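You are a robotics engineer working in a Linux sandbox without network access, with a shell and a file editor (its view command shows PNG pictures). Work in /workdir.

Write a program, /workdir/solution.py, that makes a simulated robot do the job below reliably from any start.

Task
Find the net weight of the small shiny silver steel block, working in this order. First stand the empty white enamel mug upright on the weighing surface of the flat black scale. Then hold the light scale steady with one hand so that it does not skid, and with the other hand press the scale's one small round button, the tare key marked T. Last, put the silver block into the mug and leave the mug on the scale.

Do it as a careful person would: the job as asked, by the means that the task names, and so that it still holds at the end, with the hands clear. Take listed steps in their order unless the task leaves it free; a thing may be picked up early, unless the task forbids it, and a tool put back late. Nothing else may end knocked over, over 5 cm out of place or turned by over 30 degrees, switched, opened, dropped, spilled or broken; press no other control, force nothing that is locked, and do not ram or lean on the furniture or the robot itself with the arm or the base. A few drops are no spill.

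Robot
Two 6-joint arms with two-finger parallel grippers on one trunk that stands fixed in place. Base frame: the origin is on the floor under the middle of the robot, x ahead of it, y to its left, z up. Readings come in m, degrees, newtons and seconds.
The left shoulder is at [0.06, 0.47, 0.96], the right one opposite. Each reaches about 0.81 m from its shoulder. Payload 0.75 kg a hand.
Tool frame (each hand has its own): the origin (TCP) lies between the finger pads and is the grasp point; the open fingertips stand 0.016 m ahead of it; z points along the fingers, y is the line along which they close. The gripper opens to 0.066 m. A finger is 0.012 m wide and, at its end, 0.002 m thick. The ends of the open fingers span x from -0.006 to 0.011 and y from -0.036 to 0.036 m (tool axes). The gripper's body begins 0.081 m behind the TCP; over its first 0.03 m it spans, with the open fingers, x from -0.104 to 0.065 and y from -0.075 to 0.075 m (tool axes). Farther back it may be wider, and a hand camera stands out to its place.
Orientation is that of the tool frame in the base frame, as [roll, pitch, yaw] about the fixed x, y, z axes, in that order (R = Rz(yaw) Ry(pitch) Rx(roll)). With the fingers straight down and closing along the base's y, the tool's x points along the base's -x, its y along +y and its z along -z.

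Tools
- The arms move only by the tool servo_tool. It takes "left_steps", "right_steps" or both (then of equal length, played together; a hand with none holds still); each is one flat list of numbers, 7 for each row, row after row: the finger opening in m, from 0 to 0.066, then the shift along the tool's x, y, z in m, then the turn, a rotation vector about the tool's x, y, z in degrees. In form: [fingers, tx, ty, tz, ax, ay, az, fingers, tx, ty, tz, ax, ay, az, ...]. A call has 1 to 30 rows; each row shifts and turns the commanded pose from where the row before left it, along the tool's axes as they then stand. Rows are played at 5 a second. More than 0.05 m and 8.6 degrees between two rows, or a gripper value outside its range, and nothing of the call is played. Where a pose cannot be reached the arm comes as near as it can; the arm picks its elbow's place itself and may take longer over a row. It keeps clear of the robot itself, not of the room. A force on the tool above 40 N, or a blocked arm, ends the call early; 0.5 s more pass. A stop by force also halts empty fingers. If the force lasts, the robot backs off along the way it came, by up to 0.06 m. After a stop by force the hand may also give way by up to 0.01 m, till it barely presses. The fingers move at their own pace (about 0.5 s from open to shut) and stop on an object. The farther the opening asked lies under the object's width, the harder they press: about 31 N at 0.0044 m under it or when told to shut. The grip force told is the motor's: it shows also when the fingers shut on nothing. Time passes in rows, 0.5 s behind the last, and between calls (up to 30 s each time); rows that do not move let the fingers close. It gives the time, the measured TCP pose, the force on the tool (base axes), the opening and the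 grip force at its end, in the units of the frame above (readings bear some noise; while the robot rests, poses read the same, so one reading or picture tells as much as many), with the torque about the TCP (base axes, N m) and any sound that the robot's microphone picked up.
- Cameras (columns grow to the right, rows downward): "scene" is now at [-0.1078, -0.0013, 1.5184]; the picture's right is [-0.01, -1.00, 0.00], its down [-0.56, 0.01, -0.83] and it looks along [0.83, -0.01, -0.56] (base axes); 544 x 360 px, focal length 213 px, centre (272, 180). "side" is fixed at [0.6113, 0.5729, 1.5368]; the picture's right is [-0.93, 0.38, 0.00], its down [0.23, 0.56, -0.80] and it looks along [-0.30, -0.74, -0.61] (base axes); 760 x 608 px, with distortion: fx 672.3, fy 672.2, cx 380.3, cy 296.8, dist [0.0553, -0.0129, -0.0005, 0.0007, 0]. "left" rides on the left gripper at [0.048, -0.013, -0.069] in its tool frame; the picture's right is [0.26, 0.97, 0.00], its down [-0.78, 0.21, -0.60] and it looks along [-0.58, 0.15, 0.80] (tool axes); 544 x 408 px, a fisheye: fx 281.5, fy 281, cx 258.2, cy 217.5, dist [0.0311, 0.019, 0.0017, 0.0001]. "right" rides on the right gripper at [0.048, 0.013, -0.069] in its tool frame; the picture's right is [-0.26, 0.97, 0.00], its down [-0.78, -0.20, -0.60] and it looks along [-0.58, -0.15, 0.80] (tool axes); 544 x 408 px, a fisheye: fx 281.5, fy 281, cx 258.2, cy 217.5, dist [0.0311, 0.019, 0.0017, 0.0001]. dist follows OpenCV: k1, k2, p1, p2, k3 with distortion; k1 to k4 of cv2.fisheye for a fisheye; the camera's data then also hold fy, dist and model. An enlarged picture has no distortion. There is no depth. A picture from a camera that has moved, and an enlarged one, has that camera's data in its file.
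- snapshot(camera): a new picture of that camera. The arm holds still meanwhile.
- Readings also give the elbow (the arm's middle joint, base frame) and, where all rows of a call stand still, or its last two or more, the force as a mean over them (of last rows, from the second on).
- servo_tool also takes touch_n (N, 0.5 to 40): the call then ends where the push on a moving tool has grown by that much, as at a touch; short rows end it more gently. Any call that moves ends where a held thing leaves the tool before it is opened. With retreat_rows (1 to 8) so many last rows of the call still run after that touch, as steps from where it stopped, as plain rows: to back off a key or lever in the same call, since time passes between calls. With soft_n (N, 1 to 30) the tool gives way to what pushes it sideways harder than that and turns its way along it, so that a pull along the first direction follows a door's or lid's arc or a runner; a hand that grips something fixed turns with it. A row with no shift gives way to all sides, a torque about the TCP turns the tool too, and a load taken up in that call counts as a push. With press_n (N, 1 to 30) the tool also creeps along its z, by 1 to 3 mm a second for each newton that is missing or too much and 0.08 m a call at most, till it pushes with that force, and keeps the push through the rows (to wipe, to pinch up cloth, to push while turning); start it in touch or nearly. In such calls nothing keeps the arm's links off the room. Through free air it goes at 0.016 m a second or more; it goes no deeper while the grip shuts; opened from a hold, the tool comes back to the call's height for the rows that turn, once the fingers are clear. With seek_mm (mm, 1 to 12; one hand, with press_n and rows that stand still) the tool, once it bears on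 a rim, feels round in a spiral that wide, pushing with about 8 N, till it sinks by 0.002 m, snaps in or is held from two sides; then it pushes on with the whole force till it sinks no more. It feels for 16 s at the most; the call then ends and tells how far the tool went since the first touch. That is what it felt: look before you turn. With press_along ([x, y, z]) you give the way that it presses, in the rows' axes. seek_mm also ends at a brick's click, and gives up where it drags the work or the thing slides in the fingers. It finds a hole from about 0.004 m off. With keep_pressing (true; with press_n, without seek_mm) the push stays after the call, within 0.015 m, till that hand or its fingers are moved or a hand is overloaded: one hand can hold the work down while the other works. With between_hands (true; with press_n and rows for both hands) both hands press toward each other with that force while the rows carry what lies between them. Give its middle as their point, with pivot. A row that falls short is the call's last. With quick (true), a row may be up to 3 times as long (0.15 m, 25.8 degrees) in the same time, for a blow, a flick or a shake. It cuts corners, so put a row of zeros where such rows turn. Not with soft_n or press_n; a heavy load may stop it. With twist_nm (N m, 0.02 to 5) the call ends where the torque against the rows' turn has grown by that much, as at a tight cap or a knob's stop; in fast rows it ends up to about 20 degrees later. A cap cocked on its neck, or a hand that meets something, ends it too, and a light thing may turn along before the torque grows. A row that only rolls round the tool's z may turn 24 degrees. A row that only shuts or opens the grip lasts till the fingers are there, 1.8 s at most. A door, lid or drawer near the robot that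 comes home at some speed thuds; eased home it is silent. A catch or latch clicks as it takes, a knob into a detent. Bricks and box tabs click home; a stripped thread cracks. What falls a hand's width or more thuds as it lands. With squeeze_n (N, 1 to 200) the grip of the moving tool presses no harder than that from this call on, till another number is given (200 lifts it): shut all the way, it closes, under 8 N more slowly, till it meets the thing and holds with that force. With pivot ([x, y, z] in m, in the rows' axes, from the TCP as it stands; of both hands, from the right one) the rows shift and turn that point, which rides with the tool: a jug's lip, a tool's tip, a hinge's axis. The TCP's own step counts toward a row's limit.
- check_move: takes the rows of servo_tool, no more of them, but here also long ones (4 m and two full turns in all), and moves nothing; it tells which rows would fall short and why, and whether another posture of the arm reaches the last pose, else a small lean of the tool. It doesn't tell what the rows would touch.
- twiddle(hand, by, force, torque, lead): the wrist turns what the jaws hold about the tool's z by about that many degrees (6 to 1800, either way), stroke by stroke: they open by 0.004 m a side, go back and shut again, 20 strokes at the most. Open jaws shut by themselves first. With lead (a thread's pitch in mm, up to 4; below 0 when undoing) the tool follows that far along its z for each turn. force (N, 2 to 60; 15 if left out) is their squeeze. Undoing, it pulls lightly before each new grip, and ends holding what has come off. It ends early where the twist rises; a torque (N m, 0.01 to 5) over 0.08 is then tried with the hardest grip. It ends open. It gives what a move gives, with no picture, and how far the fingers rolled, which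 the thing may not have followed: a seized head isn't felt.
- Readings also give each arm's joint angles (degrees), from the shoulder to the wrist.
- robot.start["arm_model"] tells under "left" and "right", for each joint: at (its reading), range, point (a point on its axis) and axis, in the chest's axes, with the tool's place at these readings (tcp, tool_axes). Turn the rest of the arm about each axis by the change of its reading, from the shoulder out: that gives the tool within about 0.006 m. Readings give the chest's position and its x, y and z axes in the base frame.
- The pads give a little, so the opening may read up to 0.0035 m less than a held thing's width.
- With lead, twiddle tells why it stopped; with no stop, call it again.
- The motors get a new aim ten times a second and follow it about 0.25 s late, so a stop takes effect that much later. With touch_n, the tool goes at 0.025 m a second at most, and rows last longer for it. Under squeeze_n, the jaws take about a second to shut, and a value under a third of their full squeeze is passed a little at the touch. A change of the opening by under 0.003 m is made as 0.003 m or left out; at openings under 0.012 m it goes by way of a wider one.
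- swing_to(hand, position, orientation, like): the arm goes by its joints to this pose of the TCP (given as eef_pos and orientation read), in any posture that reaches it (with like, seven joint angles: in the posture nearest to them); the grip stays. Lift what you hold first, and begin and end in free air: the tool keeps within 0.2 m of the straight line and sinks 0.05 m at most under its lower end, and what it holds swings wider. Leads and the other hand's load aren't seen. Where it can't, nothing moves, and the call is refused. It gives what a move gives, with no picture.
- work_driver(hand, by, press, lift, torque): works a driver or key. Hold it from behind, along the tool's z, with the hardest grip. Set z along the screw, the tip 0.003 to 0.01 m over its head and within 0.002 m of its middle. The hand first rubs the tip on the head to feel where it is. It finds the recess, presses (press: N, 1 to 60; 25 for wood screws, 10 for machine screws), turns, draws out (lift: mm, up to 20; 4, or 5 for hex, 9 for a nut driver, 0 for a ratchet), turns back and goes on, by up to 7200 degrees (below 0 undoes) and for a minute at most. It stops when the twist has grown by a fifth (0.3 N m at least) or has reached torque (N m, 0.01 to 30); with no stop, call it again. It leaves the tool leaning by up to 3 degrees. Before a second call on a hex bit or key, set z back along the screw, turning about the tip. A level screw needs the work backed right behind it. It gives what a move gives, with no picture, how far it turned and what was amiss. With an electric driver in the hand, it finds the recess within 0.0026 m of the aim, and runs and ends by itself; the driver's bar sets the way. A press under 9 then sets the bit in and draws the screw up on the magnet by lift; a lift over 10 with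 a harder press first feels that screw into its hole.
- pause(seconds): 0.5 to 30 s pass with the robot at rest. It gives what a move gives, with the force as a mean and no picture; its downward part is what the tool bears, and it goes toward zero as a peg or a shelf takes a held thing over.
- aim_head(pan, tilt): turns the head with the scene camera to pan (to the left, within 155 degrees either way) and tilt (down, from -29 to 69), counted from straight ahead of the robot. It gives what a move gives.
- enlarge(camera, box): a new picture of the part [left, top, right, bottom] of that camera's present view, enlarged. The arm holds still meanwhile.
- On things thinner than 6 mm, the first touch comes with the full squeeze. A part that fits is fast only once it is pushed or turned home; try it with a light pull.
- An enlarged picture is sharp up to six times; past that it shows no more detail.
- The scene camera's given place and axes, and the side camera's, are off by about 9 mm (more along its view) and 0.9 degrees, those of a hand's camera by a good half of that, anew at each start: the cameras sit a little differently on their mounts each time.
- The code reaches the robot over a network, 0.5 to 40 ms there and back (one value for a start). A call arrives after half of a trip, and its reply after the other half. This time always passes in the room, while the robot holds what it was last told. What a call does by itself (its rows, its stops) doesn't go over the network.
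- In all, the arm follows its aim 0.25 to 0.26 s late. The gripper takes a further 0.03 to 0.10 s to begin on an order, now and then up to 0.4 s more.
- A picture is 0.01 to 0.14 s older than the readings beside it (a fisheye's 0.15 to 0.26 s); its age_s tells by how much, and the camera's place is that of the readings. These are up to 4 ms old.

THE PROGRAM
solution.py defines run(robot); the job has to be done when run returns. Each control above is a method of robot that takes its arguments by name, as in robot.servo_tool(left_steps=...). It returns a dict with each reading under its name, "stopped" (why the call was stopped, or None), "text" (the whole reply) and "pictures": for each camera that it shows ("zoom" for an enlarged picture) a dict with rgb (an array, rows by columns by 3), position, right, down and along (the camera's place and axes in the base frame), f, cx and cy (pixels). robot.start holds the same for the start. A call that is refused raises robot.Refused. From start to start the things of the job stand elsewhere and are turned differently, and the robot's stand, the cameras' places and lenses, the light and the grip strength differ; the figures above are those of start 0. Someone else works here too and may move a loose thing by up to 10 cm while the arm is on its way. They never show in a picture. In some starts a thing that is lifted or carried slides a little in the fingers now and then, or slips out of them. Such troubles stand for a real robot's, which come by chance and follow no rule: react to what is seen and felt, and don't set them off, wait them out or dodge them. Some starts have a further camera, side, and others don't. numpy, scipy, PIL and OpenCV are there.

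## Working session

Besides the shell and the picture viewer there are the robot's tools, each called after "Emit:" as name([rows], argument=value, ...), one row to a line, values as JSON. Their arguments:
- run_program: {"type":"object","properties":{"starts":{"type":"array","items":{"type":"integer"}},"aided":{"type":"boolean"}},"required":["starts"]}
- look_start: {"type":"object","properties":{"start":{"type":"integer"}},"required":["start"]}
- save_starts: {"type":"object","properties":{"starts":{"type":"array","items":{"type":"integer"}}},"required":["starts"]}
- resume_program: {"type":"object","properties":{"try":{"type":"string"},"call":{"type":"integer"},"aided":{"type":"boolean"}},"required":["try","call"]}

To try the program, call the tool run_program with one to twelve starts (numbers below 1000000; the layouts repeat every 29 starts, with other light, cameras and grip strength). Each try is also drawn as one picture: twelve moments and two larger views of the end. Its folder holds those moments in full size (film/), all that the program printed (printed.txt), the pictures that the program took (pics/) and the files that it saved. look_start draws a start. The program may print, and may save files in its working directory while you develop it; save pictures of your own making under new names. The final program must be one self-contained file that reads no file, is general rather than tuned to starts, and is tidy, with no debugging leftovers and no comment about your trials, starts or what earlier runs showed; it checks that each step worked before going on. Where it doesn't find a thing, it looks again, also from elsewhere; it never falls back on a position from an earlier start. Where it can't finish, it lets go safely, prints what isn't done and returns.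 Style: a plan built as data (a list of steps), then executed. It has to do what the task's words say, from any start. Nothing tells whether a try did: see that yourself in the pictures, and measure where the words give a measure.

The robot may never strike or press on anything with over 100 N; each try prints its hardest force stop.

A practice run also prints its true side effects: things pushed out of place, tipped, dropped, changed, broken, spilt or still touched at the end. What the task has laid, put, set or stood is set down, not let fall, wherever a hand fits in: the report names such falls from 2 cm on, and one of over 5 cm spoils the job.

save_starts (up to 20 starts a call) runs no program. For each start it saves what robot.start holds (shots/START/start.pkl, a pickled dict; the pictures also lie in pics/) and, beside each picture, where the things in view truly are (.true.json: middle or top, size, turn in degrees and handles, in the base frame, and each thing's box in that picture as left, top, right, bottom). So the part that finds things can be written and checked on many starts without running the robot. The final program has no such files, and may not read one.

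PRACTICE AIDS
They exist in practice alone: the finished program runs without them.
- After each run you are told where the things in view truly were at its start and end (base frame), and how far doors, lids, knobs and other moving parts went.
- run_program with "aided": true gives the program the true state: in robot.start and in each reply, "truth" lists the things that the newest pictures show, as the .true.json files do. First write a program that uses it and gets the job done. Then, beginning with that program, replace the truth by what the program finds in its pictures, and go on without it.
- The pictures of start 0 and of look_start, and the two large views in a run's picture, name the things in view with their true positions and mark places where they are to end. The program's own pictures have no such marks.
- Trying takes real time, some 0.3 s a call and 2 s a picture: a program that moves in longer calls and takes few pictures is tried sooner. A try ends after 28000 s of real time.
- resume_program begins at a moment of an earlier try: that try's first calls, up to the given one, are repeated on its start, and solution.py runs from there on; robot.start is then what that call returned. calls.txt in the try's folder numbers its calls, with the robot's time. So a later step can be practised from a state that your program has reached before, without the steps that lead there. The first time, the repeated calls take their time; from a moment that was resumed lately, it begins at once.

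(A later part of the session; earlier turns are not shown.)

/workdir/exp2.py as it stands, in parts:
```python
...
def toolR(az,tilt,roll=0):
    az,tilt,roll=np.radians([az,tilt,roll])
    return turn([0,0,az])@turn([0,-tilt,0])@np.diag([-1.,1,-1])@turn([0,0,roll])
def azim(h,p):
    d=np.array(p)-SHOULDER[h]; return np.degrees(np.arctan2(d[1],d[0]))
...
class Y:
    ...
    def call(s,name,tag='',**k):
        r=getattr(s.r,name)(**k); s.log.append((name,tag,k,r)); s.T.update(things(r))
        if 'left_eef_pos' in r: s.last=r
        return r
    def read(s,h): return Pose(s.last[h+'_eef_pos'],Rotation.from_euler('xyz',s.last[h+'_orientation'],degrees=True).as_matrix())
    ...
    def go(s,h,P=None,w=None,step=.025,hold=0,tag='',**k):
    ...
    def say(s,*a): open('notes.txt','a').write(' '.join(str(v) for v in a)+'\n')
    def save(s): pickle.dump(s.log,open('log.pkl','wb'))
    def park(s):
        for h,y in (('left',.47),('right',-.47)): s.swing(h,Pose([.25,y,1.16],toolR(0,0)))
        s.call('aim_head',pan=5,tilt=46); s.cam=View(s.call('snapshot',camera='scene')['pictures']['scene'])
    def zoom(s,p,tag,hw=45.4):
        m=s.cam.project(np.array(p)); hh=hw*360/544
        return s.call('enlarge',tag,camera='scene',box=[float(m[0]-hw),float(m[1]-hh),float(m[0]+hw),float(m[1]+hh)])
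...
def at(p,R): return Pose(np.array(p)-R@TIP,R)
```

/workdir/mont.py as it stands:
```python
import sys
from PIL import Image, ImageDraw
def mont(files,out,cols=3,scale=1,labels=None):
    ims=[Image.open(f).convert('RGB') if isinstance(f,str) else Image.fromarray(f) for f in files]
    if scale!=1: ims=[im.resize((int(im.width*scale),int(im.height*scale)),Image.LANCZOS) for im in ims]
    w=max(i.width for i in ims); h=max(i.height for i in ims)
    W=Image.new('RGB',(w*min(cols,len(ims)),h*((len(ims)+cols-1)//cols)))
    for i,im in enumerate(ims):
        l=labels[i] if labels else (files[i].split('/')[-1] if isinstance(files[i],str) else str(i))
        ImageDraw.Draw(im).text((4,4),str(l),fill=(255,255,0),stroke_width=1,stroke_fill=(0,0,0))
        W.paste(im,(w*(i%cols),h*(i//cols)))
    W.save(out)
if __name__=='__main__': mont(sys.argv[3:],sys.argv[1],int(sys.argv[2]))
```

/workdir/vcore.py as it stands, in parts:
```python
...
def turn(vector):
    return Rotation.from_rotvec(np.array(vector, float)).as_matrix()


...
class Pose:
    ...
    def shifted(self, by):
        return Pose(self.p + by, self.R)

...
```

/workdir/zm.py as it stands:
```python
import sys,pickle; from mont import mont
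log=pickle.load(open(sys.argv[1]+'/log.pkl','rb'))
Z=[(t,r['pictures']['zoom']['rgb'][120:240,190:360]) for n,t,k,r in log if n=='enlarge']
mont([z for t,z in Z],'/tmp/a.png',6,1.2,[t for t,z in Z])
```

Emit:
run_program(starts=[14], aided=true)

```text
start 14: the program ran to its end; ended at 81 s after 76 calls; force stops 0; side effects: none; picture: runs/010_start14/film.png
truly, at the start (base frame, m): enamel mug middle [0.404, -0.164, 0.94], turned -127.0 degrees; parts scale pan top [0.531, 0.086, 0.918], turned 91.0 degrees; parts scale middle [0.549, 0.086, 0.909], turned 91.0 degrees; hydraulic shop press middle [-2.13, -0.57, 0.765], turned 90.0 degrees; parts scale tare button middle [0.634, 0.142, 0.919], slid to -0.0 (shut 0.0, open 0.002); steel spacer block middle [0.365, 0.119, 0.907], turned -105.0 degrees; powder coated bracket middle [0.39, 0.45, 0.917], turned 100.0 degrees; finishing rag middle [0.583, 0.264, 0.902], its own corners [[0.663, 0.228, 0.901], [0.659, 0.228, 0.903], [0.51, 0.231, 0.901], [0.507, 0.234, 0.901]], 55% lying open; dial gauge plunger middle [0.6, -0.39, 1.054], slid to -0.0 (shut 0.0, open 0.03)
truly, at the end (base frame, m): enamel mug middle [0.404, -0.164, 0.94], turned -127.0 degrees; parts scale pan top [0.555, 0.071, 0.918], turned 89.0 degrees; parts scale middle [0.573, 0.071, 0.909], turned 89.0 degrees; hydraulic shop press middle [-2.13, -0.57, 0.765], turned 90.0 degrees; parts scale tare button middle [0.66, 0.125, 0.919], slid to -0.0 (shut 0.0, open 0.002); steel spacer block middle [0.365, 0.119, 0.907], turned -105.0 degrees; finishing rag middle [0.582, 0.263, 0.902], its own corners [[0.663, 0.228, 0.901], [0.659, 0.229, 0.903], [0.502, 0.233, 0.902], [0.507, 0.231, 0.901]], 55% lying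 open; tape drawer middle [0.526, 0.202, 0.765], slid to 0.0 (shut 0.0, open 0.328); paint shaker switch middle [0.704, 0.01, 0.929], turned to -0.0 degrees (shut 0.0, open 50.0); powder coated bracket middle [0.39, 0.45, 0.917], turned 100.0 degrees; paint shaker middle [0.823, 0.07, 0.935], turned -90.0 degrees; paint shaker cradle middle [0.83, 0.07, 1.001], turned to -40.0 degrees (shut -40.0, open 40.0); tinned lug on a board middle [0.45, -0.47, 0.911], turned -90.0 degrees; gummed carburetor middle [0.47, 0.55, 0.926], turned 105.0 degrees; wire splice with sleeve middle [0.45, -0.65, 0.907], turned 100.0 degrees; ultrasonic cleaner middle [0.828, 0.43, 0.98], turned -90.0 degrees
truly, parts that move: parts scale tare button slides from 0 (shut) to 2 (open) mm: -0 at the start, -0 to -0 on the way, -0 at the end; dial gauge plunger slides from 0 (shut) to 30 (open) mm: -0 at the start, -0 to -0 on the way, -0 at the end; tape drawer slides from 0 (shut) to 328 (open) mm: 0 at the start, 0 to 0 on the way, 0 at the end; paint shaker switch turns from 0 (shut) to 50 (open) degrees: -0 at the start, -0 to -0 on the way, -0 at the end; ultrasonic cleaner switch turns from 0 (shut) to 50 (open) degrees: -0 at the start, -0 to -0 on the way, -0 at the end; paint shaker cradle turns from -40 (shut) to 40 (open) degrees: -40 at the start, -40 to -40 on the way, -40 at the end
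```

```bash
cd /workdir && cut -c1-200 runs/010_start14/notes.txt && python3 zm.py runs/010_start14 && cat > hm.py <<'E'
import sys,pickle,numpy as np; from mont import mont
log=pickle.load(open(sys.argv[1]+'/log.pkl','rb'))
Z=[(t,((p['rgb']/255)**.6*255).astype('uint8')) for n,t,k,r in log if n=='snapshot' and k['camera']!='scene' for p in r['pictures'].values()]
mont([z for t,z in Z],'/tmp/b.png',int(sys.argv[2]) if len(sys.argv)>2 else 4,float(sys.argv[3]) if len(sys.argv)>3 else .8,[t for t,z in Z])
E
python3 hm.py runs/010_start14
```

```text
   scale moved [0. 0. 0.] 0.0 {'tilt': 0}
6 over l t 7.3 tip [449.8 159.2 990.7] err [-3.3  5.1 -8.1] F [-10.2, 8.8, -1.1] w 0.0659 0.0  | 
7 near l t 8.4 tip [452.6 154.  928.3] err [-0.7  0.2 -0.6] F [2.4, -0.6, 7.1] w 0.0659 0.0  | 
8 down l t 9.8 tip [452.4 153.  910.8] err [-0.9 -0.8 -1.2] F [3.1, -1.2, 5.6] w 0.0659 0.1  | 
   scale moved [0. 0. 0.] 0.0 {'tilt': 0}
11 shut 6 l t 16.5 tip [454.6 156.1 909.5] err [ 1.2  2.2 -2.5] F [0.3, 0.5, 3.0] w 0.0349 3.5  | 
   scale moved [-2.1 -5.   0. ] -1.0 {'tilt': 0}
15 wait l t 21.8 tip [454.7 156.1 909.5] err [ 1.3  2.2 -2.5] F [0.3, 0.9, 3.7] w 0.0349 3.6  | 
   scale moved [-2.1 -5.   0. ] -1.0 {'tilt': 0}
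17 push down l t 23.0 tip [455.7 156.4 909.5] err [2.3 2.7 3.4] F [-1.6, 4.9, 8.6] w 0.0304 4.2  | 
   scale moved [-3.1 -7.9  1. ] -1.0 {'tilt': 0}
19 open l t 24.6 tip [448.5 147.5 910. ] err [-4.8 -6.1  4. ] F [-6.2, 0.9, 8.9] w 0.0649 0.1  | 
20 up l t 25.9 tip [449.9 156.6 972.3] err [ -2.9   2.4 -26.3] F [-0.2, 0.4, -9.9] w 0.0659 0.0  | 
   scale moved [-4.1 -6.9  0. ] -1.0 {'tilt': 0}
22 over l t 26.7 tip [457.3 153.  986.2] err [ -4.    1.4 -12.6] F [-7.2, 3.6, -1.8] w 0.0659 0.1  | 
23 near l t 27.8 tip [460.1 151.7 926.7] err [-1.3  0.2 -2.2] F [2.1, -1.2, 5.8] w 0.0659 0.0  | 
24 down l t 29.2 tip [460.7 150.7 910.4] err [-0.7 -0.7 -1.6] F [3.0, -1.2, 5.9] w 0.0659 0.0  | 
   scale moved [0. 0. 0.] 0.0 {'tilt': 0}
27 shut 15 l t 33.5 tip [462.7 154.2 908.4] err [ 1.2  2.6 -3.5] F [-1.8, 3.0, 4.9] w 0.0 0.4  | 
   scale moved [ -7. -14.   0.] 0.0 {'tilt': 0}
31 wait l t 38.8 tip [462.7 154.1 908.4] err [ 1.2  2.5 -3.5] F [-2.8, 2.7, 5.2] w 0.0 0.6  | 
   scale moved [ -7. -14.   0.] 0.0 {'tilt': 0}
33 push down l t 39.9 tip [463.  153.4 908.4] err [1.5 1.9 2.4] F [-0.7, 4.2, 10.3] w 0.0 0.6  | 
   scale moved [ -7. -14.   0.] 0.0 {'tilt': 0}
35 open l t 41.7 tip [454.2 142.  909.9] err [-7.2 -9.2  3.9] F [-4.4, -2.0, 8.1] w 0.0649 0.0  | 
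36 up l t 43.0 tip [459.2 151.7 973.6] err [ -1.7  -0.1 -25. ] F [-0.2, -1.2, -9.6] w 0.0659 0.0  | 
   scale moved [ -8. -15.   0.] -1.0 {'tilt': 0}
38 over l t 44.7 tip [476.6 147.  991.1] err [-0.9  1.8 -7.9] F [-17.9, 14.3, -7.7] w 0.0659 0.2  | 
39 near l t 45.9 tip [478.2 145.9 927.3] err [ 0.6  0.7 -1.7] F [3.0, -0.7, 5.4] w 0.0659 0.0  | 
40 down l t 47.2 tip [477.2 145.9 909.6] err [-0.4  0.7 -2.4] F [4.3, -0.6, 6.2] w 0.0659 0.1  | 
   scale moved [0. 0. 0.] 0.0 {'tilt': 0}
43 shut 10 l t 49.9 tip [473.9 142.9 908.3] err [-3.6 -2.2 -3.7] F [1.6, -2.4, 8.4] w 0.0498 8.7  | 
   scale moved [ 0. -1.  0.] 0.0 {'tilt': 0}
47 wait l t 55.2 tip [473.9 142.9 908.3] err [-3.6 -2.2 -3.7] F [0.5, -1.5, 7.2] w 0.0498 8.2  | 
   scale moved [ 0. -1.  0.] 0.0 {'tilt': 0}
49 push down l t 56.4 tip [474.2 142.8 908.2] err [-3.4 -2.3  2.2] F [6.0, -4.9, 17.1] w 0.0498 8.6  | 
   scale moved [ 0. -1.  0.] 0.0 {'tilt': 0}
51 open l t 57.9 tip [475.5 143.6 902.7] err [-2.1 -1.6 -3.3] F [2.5, -2.9, 8.2] w 0.0655 0.0  | 
52 up l t 59.2 tip [475.8 145.  976.7] err [ -1.3  -0.5 -22.4] F [-4.8, 4.3, -8.0] w 0.0657 0.1  | 
   scale moved [ 0. -1.  0.] 0.0 {'tilt': 0}
54 over l t 61.6 tip [541.5 189.5 989.6] err [-2.4 -0.2 -9.3] F [-20.3, 3.5, -3.0] w 0.0221 0.0  | 
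55 near l t 62.7 tip [542.1 189.2 926. ] err [-1.8 -0.4 -2.9] F [4.1, -1.6, 5.2] w 0.0189 0.1  | 
56 down l t 64.0 tip [543.4 189.9 909.6] err [-0.5  0.3 -3.4] F [4.1, -1.5, 5.2] w 0.0189 0.0  | 
58 in 0.012 l t 66.3 tip [542.8 176.2 906.8] err [-0.8  4.6 -6.1] F [-16.0, 7.4, 3.9] w 0.0189 0.0  | 
   scale moved [0. 0. 0.] 0.0 {'tilt': 0}
60 in 0.008 l t 67.7 tip [543.  173.5 906.7] err [-0.5  5.9 -6.3] F [-13.9, 7.3, 4.0] w 0.0189 0.0  | 
   scale moved [0. 0. 0.] 0.0 {'tilt': 0}
62 in 0.005 l t 69.0 tip [542.7 170.2 907. ] err [-0.7  5.6 -6. ] F [-14.2, 6.7, 3.7] w 0.0189 0.1  | 
   scale moved [0. 0. 0.] 0.0 {'tilt': 0}
64 in 0.002 l t 70.4 tip [541.4 165.3 906.9] err [-1.9  3.7 -6.1] F [-17.1, 6.9, 2.1] w 0.0189 0.1  | 
   scale moved [0. 0. 0.] 0.0 {'tilt': 0}
66 in -0.001 l t 71.7 tip [542.2 163.1 906.8] err [-1.   4.5 -6.2] F [-17.4, 8.5, 2.1] w 0.0189 0.0  | 
   scale moved [0. 0. 0.] 0.0 {'tilt': 0}
68 in -0.004 l t 72.8 tip [542.6 162.3 906.8] err [-0.7  6.7 -6.1] F [-20.1, 10.7, 2.8] w 0.0187 0.1  | 
   scale moved [0. 0. 0.] 0.0 {'tilt': 0}
70 in -0.007 l t 74.2 tip [543.5 161.2 906.9] err [ 0.3  8.6 -6. ] F [-18.8, 10.9, 4.3] w 0.0189 0.0  | 
   scale moved [-1. -1.  0.] 0.0 {'tilt': 0}
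73 wait l t 79.8 tip [543.9 159.9 906.7] err [ 0.7  7.3 -6.2] F [-13.2, 8.2, 3.8] w 0.0189 0.1  | 
   scale moved [-2. -1.  0.] 0.0 {'tilt': 0}
75 up l t 81.2 tip [542.2 186.6 969.1] err [ -1.1  -3.1 -29.8] F [-1.1, -0.5, -8.3] w 0.0189 0.0  | 
   scale moved [-3.  -1.1  0. ] 0.0 {'tilt': 0}
```

View /tmp/a.png

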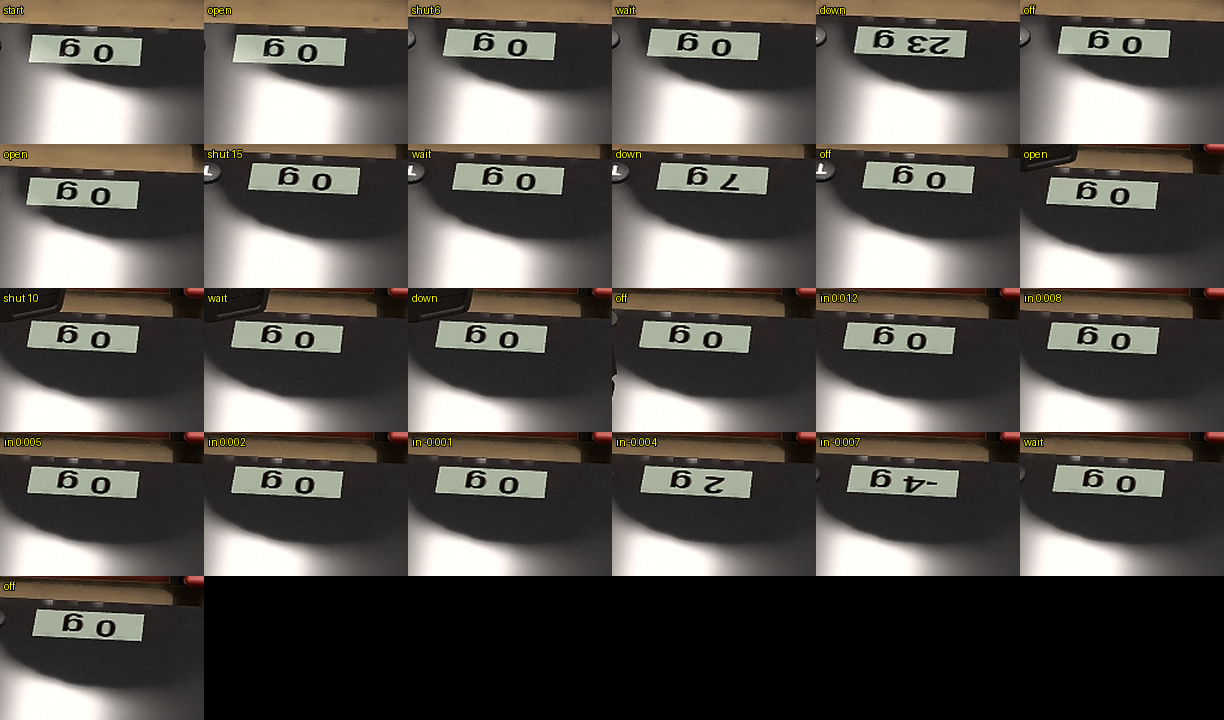

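View /tmp/b.png

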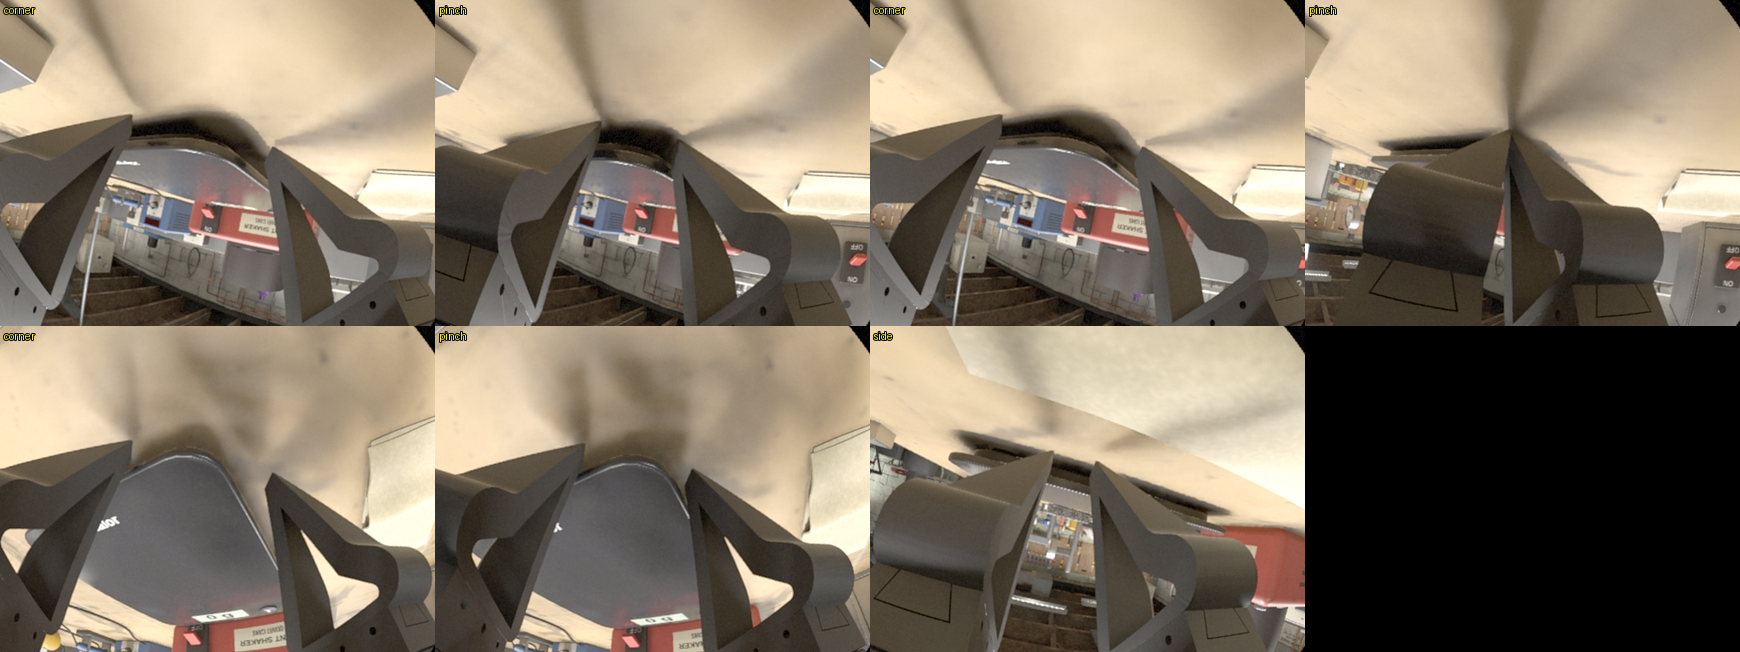

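```bash
cd /workdir
echo 0 > /workdir/counter; cat > e8.py <<'E'
def run(robot):
    k=int(open('/workdir/counter').read()); open('/workdir/counter','w').write(str(k+1))
    x=Y(robot); x.park(); h='right'; x.say('variant',k)
    def mug():
        m=x.T['enamel mug']; a=np.radians(m['yaw']); return np.array(m['centre'])-.016*np.array([np.cos(a),np.sin(a),0])+[0,0,.04]
    def z(tag):
        x.zoom(mug(),tag,60); x.say('   ',[(n,np.array(x.T[n]['centre'])*1000,x.T[n]['yaw'],x.T[n].get('tilt')) for n in('enamel mug','steel spacer block')])
    z('start'); m=mug(); az=azim(h,m); tilt=(15,35,50)[k%3]; R=toolR(az,tilt); p=m+R[:,1]*.040-[0,0,.022]
    x.go(h,at(p+[0,0,.11],R),w=.04,step=.04,tag='over'); x.go(h,at(p+[0,0,.04],R),tag='near'); x.call('snapshot','mug near',camera=h)
    x.go(h,at(p+[0,0,.002],R),step=.01,tag='down'); z('open'); x.go(h,w=0,hold=3,tag='shut'); z('shut')
    x.go(h,at(p+[0,0,.08],R),step=.015,tag='lift'); z('lift'); x.call('snapshot','mug held',camera=h)
    for dz in (.025,.008,.004,0,-.004): x.go(h,at(p+[0,0,dz],R),step=.01,tag='lower %g'%dz)
    z('set'); x.go(h,w=.03,hold=3,tag='open'); x.go(h,at(p+[0,0,.13],R),tag='up'); z('off')
    b=x.T['steel spacer block']; x.say(b); c=np.array(b['centre']); yaw=b['yaw']; u=turn([0,0,np.radians(yaw)])[:,0]
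    tilt=(0,45,55)[k%3]; R=toolR(yaw,tilt); p=c-u*(.008 if tilt else 0); p[2]=.903+.005*np.sin(np.radians(tilt))
    x.go(h,at(p+[0,0,.14],R),w=.055,tag='over'); x.go(h,at(p+[0,0,.03],R),tag='near'); x.call('snapshot','block near',camera=h)
    x.go(h,at(p+[0,0,.002],R),step=.01,tag='down'); x.go(h,w=0,hold=3,tag='shut'); z('shut')
    x.go(h,at(p+[0,0,.15],R),step=.02,tag='lift'); x.call('snapshot','block held',camera=h); z('lift')
    m=mug(); R=toolR(azim(h,m),0)
    x.go(h,at(m+[0,0,.08],R),step=.02,tag='over'); x.go(h,at(m+[0,0,.04],R),step=.01,tag='near'); x.call('snapshot','over mug',camera=h); z('over')
    for dz in (-.02,-.026,-.032,-.038,-.044,-.05,-.056):
        x.go(h,at(m+[0,0,dz],R),step=.01,tag='in %g'%dz)
        if x.read(h).p[2]-x.cmd[h].p[2]>.003: break
    x.call('snapshot','in mug',camera=h); z('in')
    x.go(h,x.cmd[h].shifted([0,0,.014]),tag='ease'); x.go(h,w=.034,hold=3,tag='open'); z('released'); x.go(h,at(m+[0,0,.11],R),tag='up'); z('end')
    x.save()
E
cat vcore.py exp2.py e8.py > solution.py
```

```text
(no output)
```

Emit:
run_program(starts=[22,51,80], aided=true)

```text
start 22: the program ran to its end; ended at 48 s after 50 calls; force stops 0; side effects: none; picture: runs/011_start22/film.png
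truly, at the start (base frame, m): enamel mug middle [0.396, -0.15, 0.94], turned -138.0 degrees; parts scale pan top [0.43, 0.121, 0.918], turned -88.0 degrees; parts scale middle [0.412, 0.12, 0.909], turned -88.0 degrees; hydraulic shop press middle [-2.18, -0.57, 0.765], turned 90.0 degrees; parts scale tare button middle [0.328, 0.062, 0.919], slid to -0.0 (shut 0.0, open 0.002); steel spacer block middle [0.335, -0.014, 0.907], turned 53.0 degrees; finishing rag middle [0.533, 0.264, 0.902], its own corners [[0.613, 0.228, 0.901], [0.609, 0.228, 0.903], [0.46, 0.231, 0.901], [0.457, 0.234, 0.901]], 55% lying open; dial gauge plunger middle [0.55, -0.39, 1.054], slid to -0.0 (shut 0.0, open 0.03); powder coated bracket middle [0.34, 0.45, 0.917], turned 100.0 degrees
truly, at the end (base frame, m): enamel mug middle [0.39, -0.148, 0.94], turned -154.0 degrees; parts scale pan top [0.43, 0.121, 0.918], turned -88.0 degrees; parts scale middle [0.412, 0.12, 0.909], turned -88.0 degrees; hydraulic shop press middle [-2.18, -0.57, 0.765], turned 90.0 degrees; parts scale tare button middle [0.328, 0.062, 0.919], slid to -0.0 (shut 0.0, open 0.002); steel spacer block middle [0.41, -0.133, 0.911], turned 44.0 degrees; powder coated bracket middle [0.34, 0.45, 0.917], turned 100.0 degrees; dial gauge plunger middle [0.55, -0.39, 1.054], slid to -0.0 (shut 0.0, open 0.03); gummed carburetor middle [0.42, 0.55, 0.926], turned 105.0 degrees; soldering iron lead middle [0.624, -0.244, 0.906]; paint shaker switch middle [0.654, 0.01, 0.929], turned to -0.0 degrees (shut 0.0, open 50.0); dial gauge stand middle [0.563, -0.39, 0.995], turned -90.0 degrees; screwdriver drawer middle [0.476, -0.303, 0.765], slid to -0.0 (shut 0.0, open 0.328); tinned lug on a board middle [0.4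, -0.47, 0.911], turned -90.0 degrees; solder spool middle [0.5, -0.503, 0.914], turned -90.0 degrees; finishing rag middle [0.533, 0.264, 0.902], its own corners [[0.613, 0.228, 0.901], [0.609, 0.228, 0.903], [0.46, 0.231, 0.901], [0.457, 0.234, 0.901]], 55% lying open
truly, parts that move: parts scale tare button slides from 0 (shut) to 2 (open) mm: -0 at the start, -0 to -0 on the way, -0 at the end; dial gauge plunger slides from 0 (shut) to 30 (open) mm: -0 at the start, -0 to -0 on the way, -0 at the end; paint shaker switch turns from 0 (shut) to 50 (open) degrees: -0 at the start, -0 to -0 on the way, -0 at the end; screwdriver drawer slides from 0 (shut) to 328 (open) mm: -0 at the start, -0 to -0 on the way, -0 at the end; tape drawer slides from 0 (shut) to 328 (open) mm: 0 at the start, 0 to 0 on the way, 0 at the end; soldering station dial turns from 0 (shut) to 200 (open) degrees: 0 at the start, 0 to 0 on the way, 0 at the end

start 51: the program ran to its end; ended at 47 s after 50 calls; force stops 0; side effects: none; picture: runs/011_start51/film.png
truly, at the start (base frame, m): enamel mug middle [0.396, -0.15, 0.94], turned -138.0 degrees; parts scale pan top [0.43, 0.121, 0.918], turned -88.0 degrees; parts scale middle [0.412, 0.12, 0.909], turned -88.0 degrees; hydraulic shop press middle [-2.18, -0.57, 0.765], turned 90.0 degrees; parts scale tare button middle [0.328, 0.062, 0.919], slid to -0.0 (shut 0.0, open 0.002); steel spacer block middle [0.335, -0.014, 0.907], turned 53.0 degrees; finishing rag middle [0.533, 0.264, 0.902], its own corners [[0.613, 0.228, 0.901], [0.609, 0.228, 0.903], [0.46, 0.231, 0.901], [0.457, 0.234, 0.901]], 55% lying open; dial gauge plunger middle [0.55, -0.39, 1.054], slid to -0.0 (shut 0.0, open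 0.03); powder coated bracket middle [0.34, 0.45, 0.917], turned 100.0 degrees; tinned lug on a board middle [0.4, -0.47, 0.911], turned -90.0 degrees
truly, at the end (base frame, m): enamel mug middle [0.395, -0.218, 0.94], turned -138.0 degrees; parts scale pan top [0.43, 0.121, 0.918], turned -88.0 degrees; parts scale middle [0.412, 0.12, 0.909], turned -88.0 degrees; hydraulic shop press middle [-2.18, -0.57, 0.765], turned 90.0 degrees; parts scale tare button middle [0.328, 0.062, 0.919], slid to -0.0 (shut 0.0, open 0.002); steel spacer block middle [0.399, -0.194, 0.911], turned 38.0 degrees; dial gauge plunger middle [0.55, -0.39, 1.054], slid to -0.0 (shut 0.0, open 0.03); powder coated bracket middle [0.34, 0.45, 0.917], turned 100.0 degrees; soldering iron lead middle [0.624, -0.244, 0.906]; dial gauge stand middle [0.563, -0.39, 0.995], turned -90.0 degrees; gummed carburetor middle [0.42, 0.55, 0.926], turned 105.0 degrees; tinned lug on a board middle [0.4, -0.47, 0.911], turned -90.0 degrees; solder spool middle [0.5, -0.503, 0.914], turned -90.0 degrees; screwdriver drawer middle [0.476, -0.303, 0.765], slid to -0.0 (shut 0.0, open 0.328); paint shaker switch middle [0.654, 0.01, 0.929], turned to -0.0 degrees (shut 0.0, open 50.0); soldering station dial middle [0.778, -0.25, 0.934], turned to 0.0 degrees (shut 0.0, open 200.0)
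truly, parts that move: parts scale tare button slides from 0 (shut) to 2 (open) mm: -0 at the start, -0 to -0 on the way, -0 at the end; dial gauge plunger slides from 0 (shut) to 30 (open) mm: -0 at the start, -0 to -0 on the way, -0 at the end; paint shaker switch turns from 0 (shut) to 50 (open) degrees: -0 at the start, -0 to -0 on the way, -0 at the end; screwdriver drawer slides from 0 (shut) to 328 (open) mm: -0 at the start, -0 to -0 on the way, -0 at the end; tape drawer slides from 0 (shut) to 328 (open) mm: 0 at the start, 0 to 0 on the way, 0 at the end; soldering station dial turns from 0 (shut) to 200 (open) degrees: 0 at the start, 0 to 0 on the way, 0 at the end

start 80: the program ran to its end; ended at 41 s after 49 calls; force stops 0; side effects: none; picture: runs/011_start80/film.png
truly, at the start (base frame, m): enamel mug middle [0.396, -0.15, 0.94], turned -138.0 degrees; parts scale pan top [0.43, 0.121, 0.918], turned -88.0 degrees; parts scale middle [0.412, 0.12, 0.909], turned -88.0 degrees; parts scale tare button middle [0.328, 0.062, 0.919], slid to -0.0 (shut 0.0, open 0.002); steel spacer block middle [0.335, -0.014, 0.907], turned 53.0 degrees; finishing rag middle [0.533, 0.264, 0.902], its own corners [[0.613, 0.228, 0.901], [0.609, 0.228, 0.903], [0.46, 0.231, 0.901], [0.457, 0.234, 0.901]], 55% lying open; powder coated bracket middle [0.34, 0.45, 0.917], turned 100.0 degrees
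truly, at the end (base frame, m): enamel mug middle [0.39, -0.145, 0.94], turned -154.0 degrees; parts scale pan top [0.43, 0.121, 0.918], turned -88.0 degrees; parts scale middle [0.412, 0.12, 0.909], turned -88.0 degrees; parts scale tare button middle [0.328, 0.062, 0.919], slid to -0.0 (shut 0.0, open 0.002); steel spacer block middle [0.395, -0.137, 0.911], turned 56.0 degrees; powder coated bracket middle [0.34, 0.45, 0.917], turned 100.0 degrees; gummed carburetor middle [0.42, 0.55, 0.926], turned 105.0 degrees; dial gauge plunger middle [0.55, -0.39, 1.054], slid to -0.0 (shut 0.0, open 0.03); soldering iron lead middle [0.624, -0.244, 0.906]; paint shaker switch middle [0.654, 0.01, 0.929], turned to -0.0 degrees (shut 0.0, open 50.0); dial gauge stand middle [0.563, -0.39, 0.995], turned -90.0 degrees; screwdriver drawer middle [0.476, -0.303, 0.765], slid to 0.0 (shut 0.0, open 0.328); tinned lug on a board middle [0.4, -0.47, 0.911], turned -90.0 degrees; solder spool middle [0.5, -0.503, 0.914], turned -90.0 degrees; finishing rag middle [0.533, 0.264, 0.902], its own corners [[0.613, 0.228, 0.901], [0.609, 0.228, 0.903], [0.46, 0.231, 0.901], [0.457, 0.234, 0.901]], 55% lying open; rusty coat hook middle [0.4, 0.8, 0.919], turned 110.0 degrees
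truly, parts that move: parts scale tare button slides from 0 (shut) to 2 (open) mm: -0 at the start, -0 to -0 on the way, -0 at the end; dial gauge plunger slides from 0 (shut) to 30 (open) mm: -0 at the start, -0 to -0 on the way, -0 at the end; paint shaker switch turns from 0 (shut) to 50 (open) degrees: -0 at the start, -0 to -0 on the way, -0 at the end; screwdriver drawer slides from 0 (shut) to 328 (open) mm: 0 at the start, 0 to 0 on the way, 0 at the end; tape drawer slides from 0 (shut) to 328 (open) mm: 0 at the start, 0 to 0 on the way, 0 at the end; soldering station dial turns from 0 (shut) to 200 (open) degrees: 0 at the start, 0 to 0 on the way, 0 at the end
```

```bash
cd /workdir && for s in 22 51 80; do grep -v "^{" runs/011_start$s/notes.txt | sed "s/array//g; s/'enamel mug'/M/; s/'steel spacer block'/B/" | grep -v " over \| up " | cut -c1-140; done; python3 - <<'E'
import pickle,numpy as np,sys; sys.path.insert(0,'/workdir')
from mont import mont
Z=[]
for s in (22,51,80):
    log=pickle.load(open(f'/workdir/runs/011_start{s}/log.pkl','rb'))
    Z+=[(t,((p['rgb']/255)**.6*255).astype('uint8')) for n,t,k,r in log if n=='snapshot' and k['camera']!='scene' and t in('mug held','block held','over mug','in mug') for p in r['pictures'].values()]
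mont([z for t,z in Z],'/tmp/b.png',4,.7,[t for t,z in Z])
E
```

```text
variant 2
    [(M, ([ 396., -150.,  940.]), -138.0, 0), (B, ([335., -14., 907.]), 53.0, 0)]
7 near r t 8.8 tip [ 381.4 -111.8  998. ] err [ 1.1 -1.4  0. ] F [1.8, 2.8, 6.3] w 0.0401 0.1  | 
9 down r t 10.2 tip [ 382.8 -110.5  965.7] err [ 2.3 -0.3  5.5] F [0.7, 2.2, 9.8] w 0.0398 0.1  | 
    [(M, ([ 396., -150.,  940.]), -138.0, 0), (B, ([335., -14., 907.]), 53.0, 0)]
11 shut r t 11.8 tip [ 382.8 -110.4  964.1] err [ 2.3 -0.1  4. ] F [-0.4, -1.0, 8.9] w 0.0082 31.1  | 
    [(M, ([ 392., -157.,  942.]), -156.0, 6), (B, ([335., -14., 907.]), 53.0, 0)]
13 lift r t 13.6 tip [ 380.7 -112.3 1012.9] err [  0.8  -1.4 -24.6] F [-0.1, 0.2, -11.3] w 0.0058 30.9  | 
    [(M, ([ 386., -153.,  986.]), -156.0, 9), (B, ([335., -14., 907.]), 53.0, 0)]
16 lower 0.025 r t 15.4 tip [ 380.6 -111.7  980.2] err [ 0.3 -1.3 -2.7] F [1.3, 2.7, 5.3] w 0.0058 30.7  | 
17 lower 0.008 r t 16.4 tip [ 382.  -110.2  972.5] err [1.5 0.1 6.4] F [-0.2, 1.9, 10.6] w 0.0058 31.2  | 
18 lower 0.004 r t 17.1 tip [ 382.5 -108.4  971.6] err [2.  1.8 9.4] F [-1.4, 2.3, 13.6] w 0.0058 31.5  | 
19 lower 0 r t 17.9 tip [ 381.4 -107.8  971.4] err [ 0.8  2.3 13.1] F [-1.7, 4.4, 15.7] w 0.0058 31.5  | 
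20 lower -0.004 r t 18.7 tip [ 381.2 -107.3  971.2] err [ 0.5  2.7 16.8] F [-3.1, 2.5, 16.4] w 0.0061 30.8  | 
    [(M, ([ 391., -149.,  943.]), -155.0, 11), (B, ([335., -14., 907.]), 53.0, 0)]
22 open r t 20.3 tip [ 380.4 -109.5  958.6] err [-0.1  0.8  4.5] F [-0.6, 3.1, 9.6] w 0.0303 0.0  | 
    [(M, ([ 389., -148.,  940.]), -155.0, 0), (B, ([335., -14., 907.]), 53.0, 0)]
26 near r t 25.2 tip [330.5 -21.1 937.2] err [ 0.3 -0.7  0.1] F [-0.4, 1.5, 1.6] w 0.0551 0.0  | 
28 down r t 26.4 tip [330.4 -19.8 907.9] err [ 0.2  0.6 -1.1] F [4.0, 1.9, 4.8] w 0.0551 0.1  | 
29 shut r t 27.9 tip [329.5 -19.1 907.2] err [-0.6  1.3 -1.9] F [1.9, 2.2, 4.4] w 0.0292 31.1  | 
    [(M, ([ 389., -148.,  940.]), -155.0, 0), (B, ([342., -17., 909.]), 50.0, 3)]
31 lift r t 30.1 tip [ 330.2  -21.4 1027.5] err [  0.3  -0.3 -28.9] F [-0.4, -0.3, -10.9] w 0.0292 30.6  | 
    [(M, ([ 389., -148.,  940.]), -155.0, 0), (B, ([ 341.,  -16., 1029.]), 51.0, 3)]
35 near r t 33.9 tip [ 404.2 -139.1 1003.5] err [  1.2   2.6 -16.7] F [16.0, 15.7, 6.5] w 0.0292 30.6  | 
    [(M, ([ 389., -148.,  940.]), -155.0, 0), (B, ([ 409., -133.,  994.]), 45.0, 56)]
38 in -0.02 r t 36.0 tip [ 402.2 -141.3  942.2] err [ -0.8   0.4 -18. ] F [15.1, 14.7, 1.6] w 0.0292 30.7  | 
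39 in -0.026 r t 36.7 tip [ 403.  -140.7  939.5] err [ -0.1   0.9 -14.6] F [15.4, 14.4, 6.5] w 0.0292 30.6  | 
40 in -0.032 r t 37.4 tip [ 403.  -140.6  939.2] err [-0.2  0.9 -8.9] F [13.3, 13.2, 8.7] w 0.0292 30.8  | 
41 in -0.038 r t 38.2 tip [ 403.4 -140.1  938.8] err [-0.   1.2 -3.2] F [12.4, 12.1, 12.7] w 0.0292 30.2  | 
42 in -0.044 r t 38.9 tip [ 403.9 -139.6  938.6] err [0.4 1.6 2.6] F [10.0, 10.0, 17.7] w 0.0292 30.3  | 
43 in -0.05 r t 39.7 tip [ 404.1 -139.5  938.3] err [0.4 1.6 8.3] F [8.9, 9.6, 21.1] w 0.0292 30.1  | 
    [(M, ([ 390., -148.,  940.]), -155.0, 0), (B, ([ 409., -132.,  930.]), 44.0, 52)]
46 ease r t 40.5 tip [ 400.7 -142.6  936.9] err [-2.6 -1.2 -7.2] F [-15.7, -14.2, -6.0] w 0.0292 30.7  | 
47 open r t 46.7 tip [ 401.2 -142.6  937.2] err [-2.1 -1.2 -6.9] F [-1.3, -0.5, 2.4] w 0.0299 0.1  | 
    [(M, ([ 390., -148.,  940.]), -155.0, 0), (B, ([ 406., -136.,  928.]), 45.0, 54)]
    [(M, ([ 390., -148.,  940.]), -154.0, 0), (B, ([ 410., -133.,  911.]), 44.0, 0)]
variant 0
    [(M, ([ 396., -150.,  940.]), -138.0, 0), (B, ([335., -14., 907.]), 53.0, 0)]
7 near r t 8.5 tip [ 381.3 -111.2  994.8] err [ 1.1 -0.8 -3.2] F [4.8, 3.4, 6.0] w 0.0399 0.0  | 
9 down r t 9.8 tip [ 381.1 -111.4  958.9] err [ 0.9 -1.  -1.1] F [3.7, 3.0, 6.6] w 0.0399 0.1  | 
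    [(M, ([ 393., -209.,  940.]), -140.0, 0), (B, ([335., -14., 907.]), 53.0, 0)]
11 shut r t 11.4 tip [ 380.4 -111.4  957.6] err [ 0.1 -1.  -2.4] F [1.8, 0.2, 4.9] w 0.0 21.8  | 
    [(M, ([ 393., -209.,  940.]), -140.0, 0), (B, ([335., -14., 907.]), 53.0, 0)]
13 lift r t 13.1 tip [ 380.6 -111.6 1018.3] err [  0.7  -0.7 -19.7] F [-4.1, -5.5, -9.2] w 0.0 21.9  | 
    [(M, ([ 393., -209.,  940.]), -140.0, 0), (B, ([335., -14., 907.]), 53.0, 0)]
16 lower 0.025 r t 14.8 tip [ 380.9 -111.1  975.2] err [ 0.7 -0.5 -7.8] F [7.6, 6.9, 5.4] w 0.0 22.1  | 
17 lower 0.008 r t 15.7 tip [ 380.4 -111.5  962.4] err [ 0.2 -1.  -3.6] F [4.8, 5.6, 6.3] w 0.0 22.5  | 
18 lower 0.004 r t 16.5 tip [ 380.6 -111.   960.5] err [ 0.3 -0.6 -1.5] F [3.0, 2.5, 7.9] w 0.0 22.0  | 
19 lower 0 r t 17.2 tip [ 380.8 -110.6  957. ] err [ 0.5 -0.2 -1. ] F [3.4, 2.3, 7.0] w 0.0 21.7  | 
20 lower -0.004 r t 17.9 tip [ 380.4 -111.   953.4] err [ 0.1 -0.6 -0.6] F [2.9, 2.6, 6.8] w 0.0 22.4  | 
    [(M, ([ 393., -209.,  940.]), -140.0, 0), (B, ([335., -14., 907.]), 53.0, 0)]
22 open r t 19.4 tip [ 379.6 -110.5  952.3] err [-0.6 -0.1 -1.7] F [0.5, 0.9, 5.4] w 0.03 0.0  | 
    [(M, ([ 393., -209.,  940.]), -140.0, 0), (B, ([335., -14., 907.]), 53.0, 0)]
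26 near r t 24.2 tip [340.2 -25.  912.3] err [  5.4 -10.7 -20.8] F [15.9, 24.9, 2.4] w 0.0549 0.0  | 
28 down r t 25.3 tip [340.6 -24.3 900. ] err [  5.6 -10.3  -5. ] F [10.1, 16.5, 10.8] w 0.0552 0.7  | 
29 shut r t 26.8 tip [339.9 -23.8 900.1] err [ 4.9 -9.8 -4.9] F [2.9, 4.1, 3.7] w 0.0294 27.4  | 
    [(M, ([ 393., -209.,  940.]), -140.0, 0), (B, ([342., -20., 908.]), 51.0, 0)]
31 lift r t 28.9 tip [ 339.1  -23.9 1038.6] err [  4.1 -10.  -14.4] F [-8.4, -12.3, -5.6] w 0.0294 27.9  | 
    [(M, ([ 393., -209.,  940.]), -140.0, 0), (B, ([ 342.,  -20., 1047.]), 52.0, 0)]
35 near r t 33.1 tip [ 406.3 -207.2  996.2] err [  1.4  -8.3 -23.9] F [17.5, 13.4, 3.7] w 0.0294 27.6  | 
    [(M, ([ 393., -209.,  940.]), -140.0, 0), (B, ([ 409., -203., 1003.]), 36.0, 1)]
38 in -0.02 r t 35.0 tip [ 406.4 -207.1  949.4] err [  1.1  -8.5 -10.6] F [4.9, 4.2, 6.5] w 0.0294 27.8  | 
39 in -0.026 r t 35.7 tip [ 406.1 -207.   945.6] err [ 0.7 -8.5 -8.3] F [2.2, 4.5, 6.7] w 0.0294 27.6  | 
40 in -0.032 r t 36.5 tip [ 406.2 -206.9  940.2] err [ 0.8 -8.4 -7.7] F [1.7, 2.9, 6.5] w 0.0294 27.7  | 
41 in -0.038 r t 37.2 tip [ 407.2 -206.3  937.3] err [ 1.8 -7.8 -4.6] F [5.9, 4.7, 13.7] w 0.0294 27.9  | 
42 in -0.044 r t 37.9 tip [ 407.9 -205.2  937.1] err [ 2.3 -6.9  1.2] F [6.5, 6.2, 20.7] w 0.0294 27.7  | 
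43 in -0.05 r t 38.6 tip [ 408.6 -204.6  936.9] err [ 2.8 -6.4  7. ] F [5.1, 5.6, 28.9] w 0.0294 28.7  | 
    [(M, ([ 397., -215.,  940.]), -140.0, 0), (B, ([ 411., -201.,  944.]), 35.0, 3)]
46 ease r t 39.3 tip [ 406.6 -206.3  937.1] err [ 1.  -7.9 -6.8] F [-10.4, -7.2, 1.7] w 0.0294 28.1  | 
47 open r t 45.4 tip [ 406.8 -206.3  937.1] err [ 1.2 -7.9 -6.8] F [-2.0, -1.0, 6.4] w 0.0294 0.0  | 
    [(M, ([ 396., -217.,  940.]), -139.0, 0), (B, ([ 409., -203.,  945.]), 36.0, 2)]
    [(M, ([ 395., -218.,  940.]), -138.0, 0), (B, ([ 399., -194.,  911.]), 38.0, 0)]
variant 1
    [(M, ([ 396., -150.,  940.]), -138.0, 0), (B, ([335., -14., 907.]), 53.0, 0)]
7 near r t 8.8 tip [ 380.  -113.   997.7] err [-0.4 -2.6 -0.3] F [2.5, 0.7, 7.6] w 0.0401 0.1  | 
9 down r t 10.1 tip [ 380.3 -111.9  958.9] err [-0.1 -1.5 -1.1] F [2.4, 1.8, 6.6] w 0.0401 0.1  | 
    [(M, ([ 396., -150.,  940.]), -138.0, 0), (B, ([335., -14., 907.]), 53.0, 0)]
11 shut r t 11.7 tip [ 380.5 -111.8  958.9] err [ 0.1 -1.4 -1.1] F [-3.3, -4.2, 3.4] w 0.0065 20.9  | 
    [(M, ([ 391., -155.,  941.]), -151.0, 2), (B, ([335., -14., 907.]), 53.0, 0)]
13 lift r t 13.4 tip [ 379.4 -111.2 1011.9] err [ -0.5  -0.2 -25.8] F [0.9, -0.1, -11.4] w 0.0048 21.0  | 
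    [(M, ([ 386., -150.,  990.]), -152.0, 5), (B, ([335., -14., 907.]), 53.0, 0)]
16 lower 0.025 r t 15.2 tip [ 379.8 -110.2  980.9] err [-0.5  0.2 -2. ] F [1.1, 1.8, 6.6] w 0.0048 20.9  | 
17 lower 0.008 r t 16.1 tip [ 380.1 -110.1  965.5] err [-0.2  0.3 -0.5] F [2.2, 2.3, 9.0] w 0.0048 21.2  | 
18 lower 0.004 r t 16.8 tip [ 380.4 -109.3  965.3] err [0.  1.  3.3] F [2.4, 2.9, 11.1] w 0.005 20.9  | 
19 lower 0 r t 17.5 tip [ 379.9 -108.2  963.8] err [-0.6  2.   5.7] F [2.2, 5.5, 13.3] w 0.0053 20.8  | 
20 lower -0.004 r t 18.2 tip [ 379.9 -107.5  963.1] err [-0.7  2.6  9. ] F [1.2, 3.4, 14.8] w 0.0055 21.3  | 
    [(M, ([ 390., -148.,  942.]), -152.0, 5), (B, ([335., -14., 907.]), 53.0, 0)]
22 open r t 19.8 tip [ 379.4 -109.2  952.3] err [-0.9  1.1 -1.7] F [-1.9, 0.2, 3.5] w 0.0305 0.1  | 
    [(M, ([ 389., -145.,  940.]), -155.0, 0), (B, ([335., -14., 907.]), 53.0, 0)]
26 near r t 24.5 tip [330.3 -20.8 935. ] err [ 0.1 -0.4 -1.5] F [1.2, 4.1, 6.0] w 0.0554 0.1  | 
28 down r t 25.7 tip [330.8 -19.9 907.5] err [ 0.6  0.5 -1. ] F [0.7, 3.8, 6.7] w 0.0554 0.1  | 
29 shut r t 27.2 tip [330.5 -19.9 906.6] err [ 0.3  0.5 -1.9] F [-0.1, 4.1, 7.2] w 0.0295 21.1  | 
    [(M, ([ 389., -145.,  940.]), -155.0, 0), (B, ([341., -16., 908.]), 50.0, 2)]
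31 lift r t 29.3 tip [ 329.4  -22.3 1024.8] err [ -0.4  -1.3 -31.2] F [-1.2, -1.3, -10.7] w 0.0295 20.8  | 
    [(M, ([ 389., -145.,  940.]), -155.0, 0), (B, ([ 337.,  -17., 1026.]), 51.0, 3)]
35 near r t 32.8 tip [ 402.8 -136.2 1002.3] err [ -0.2   2.5 -17.9] F [16.2, 16.8, 6.2] w 0.0295 21.2  | 
    [(M, ([ 389., -145.,  940.]), -155.0, 0), (B, ([ 407., -130.,  996.]), 44.0, 46)]
38 in -0.02 r t 34.8 tip [ 403.1 -136.7  946.2] err [ -0.    1.9 -13.9] F [11.1, 11.5, 3.2] w 0.0295 21.3  | 
39 in -0.026 r t 35.5 tip [ 402.3 -137.5  940.1] err [ -0.8   1.1 -14. ] F [13.4, 15.0, 6.4] w 0.0295 20.9  | 
40 in -0.032 r t 36.2 tip [ 402.6 -137.3  939.8] err [-0.7  1.2 -8.3] F [12.7, 14.2, 9.2] w 0.0295 20.7  | 
41 in -0.038 r t 36.9 tip [ 403.2 -136.8  939.5] err [-0.2  1.5 -2.5] F [10.8, 11.0, 14.1] w 0.0295 20.6  | 
42 in -0.044 r t 37.6 tip [ 403.8 -136.2  939.2] err [0.3 2.  3.2] F [10.2, 9.8, 18.3] w 0.0293 20.6  | 
    [(M, ([ 390., -145.,  940.]), -155.0, 1), (B, ([ 408., -130.,  933.]), 44.0, 43)]
45 ease r t 38.4 tip [ 399.6 -139.8  940.2] err [-3.6 -1.3 -9.9] F [-15.9, -14.0, -6.8] w 0.0295 20.7  | 
46 open r t 39.7 tip [ 400.7 -139.3  941.5] err [-2.6 -0.9 -8.6] F [-12.4, -11.8, -5.0] w 0.0336 0.1  | 
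    [(M, ([ 390., -145.,  940.]), -154.0, 0), (B, ([ 395., -137.,  911.]), 56.0, 0)]
    [(M, ([ 390., -145.,  940.]), -154.0, 0), (B, ([ 395., -137.,  911.]), 56.0, 0)]
```

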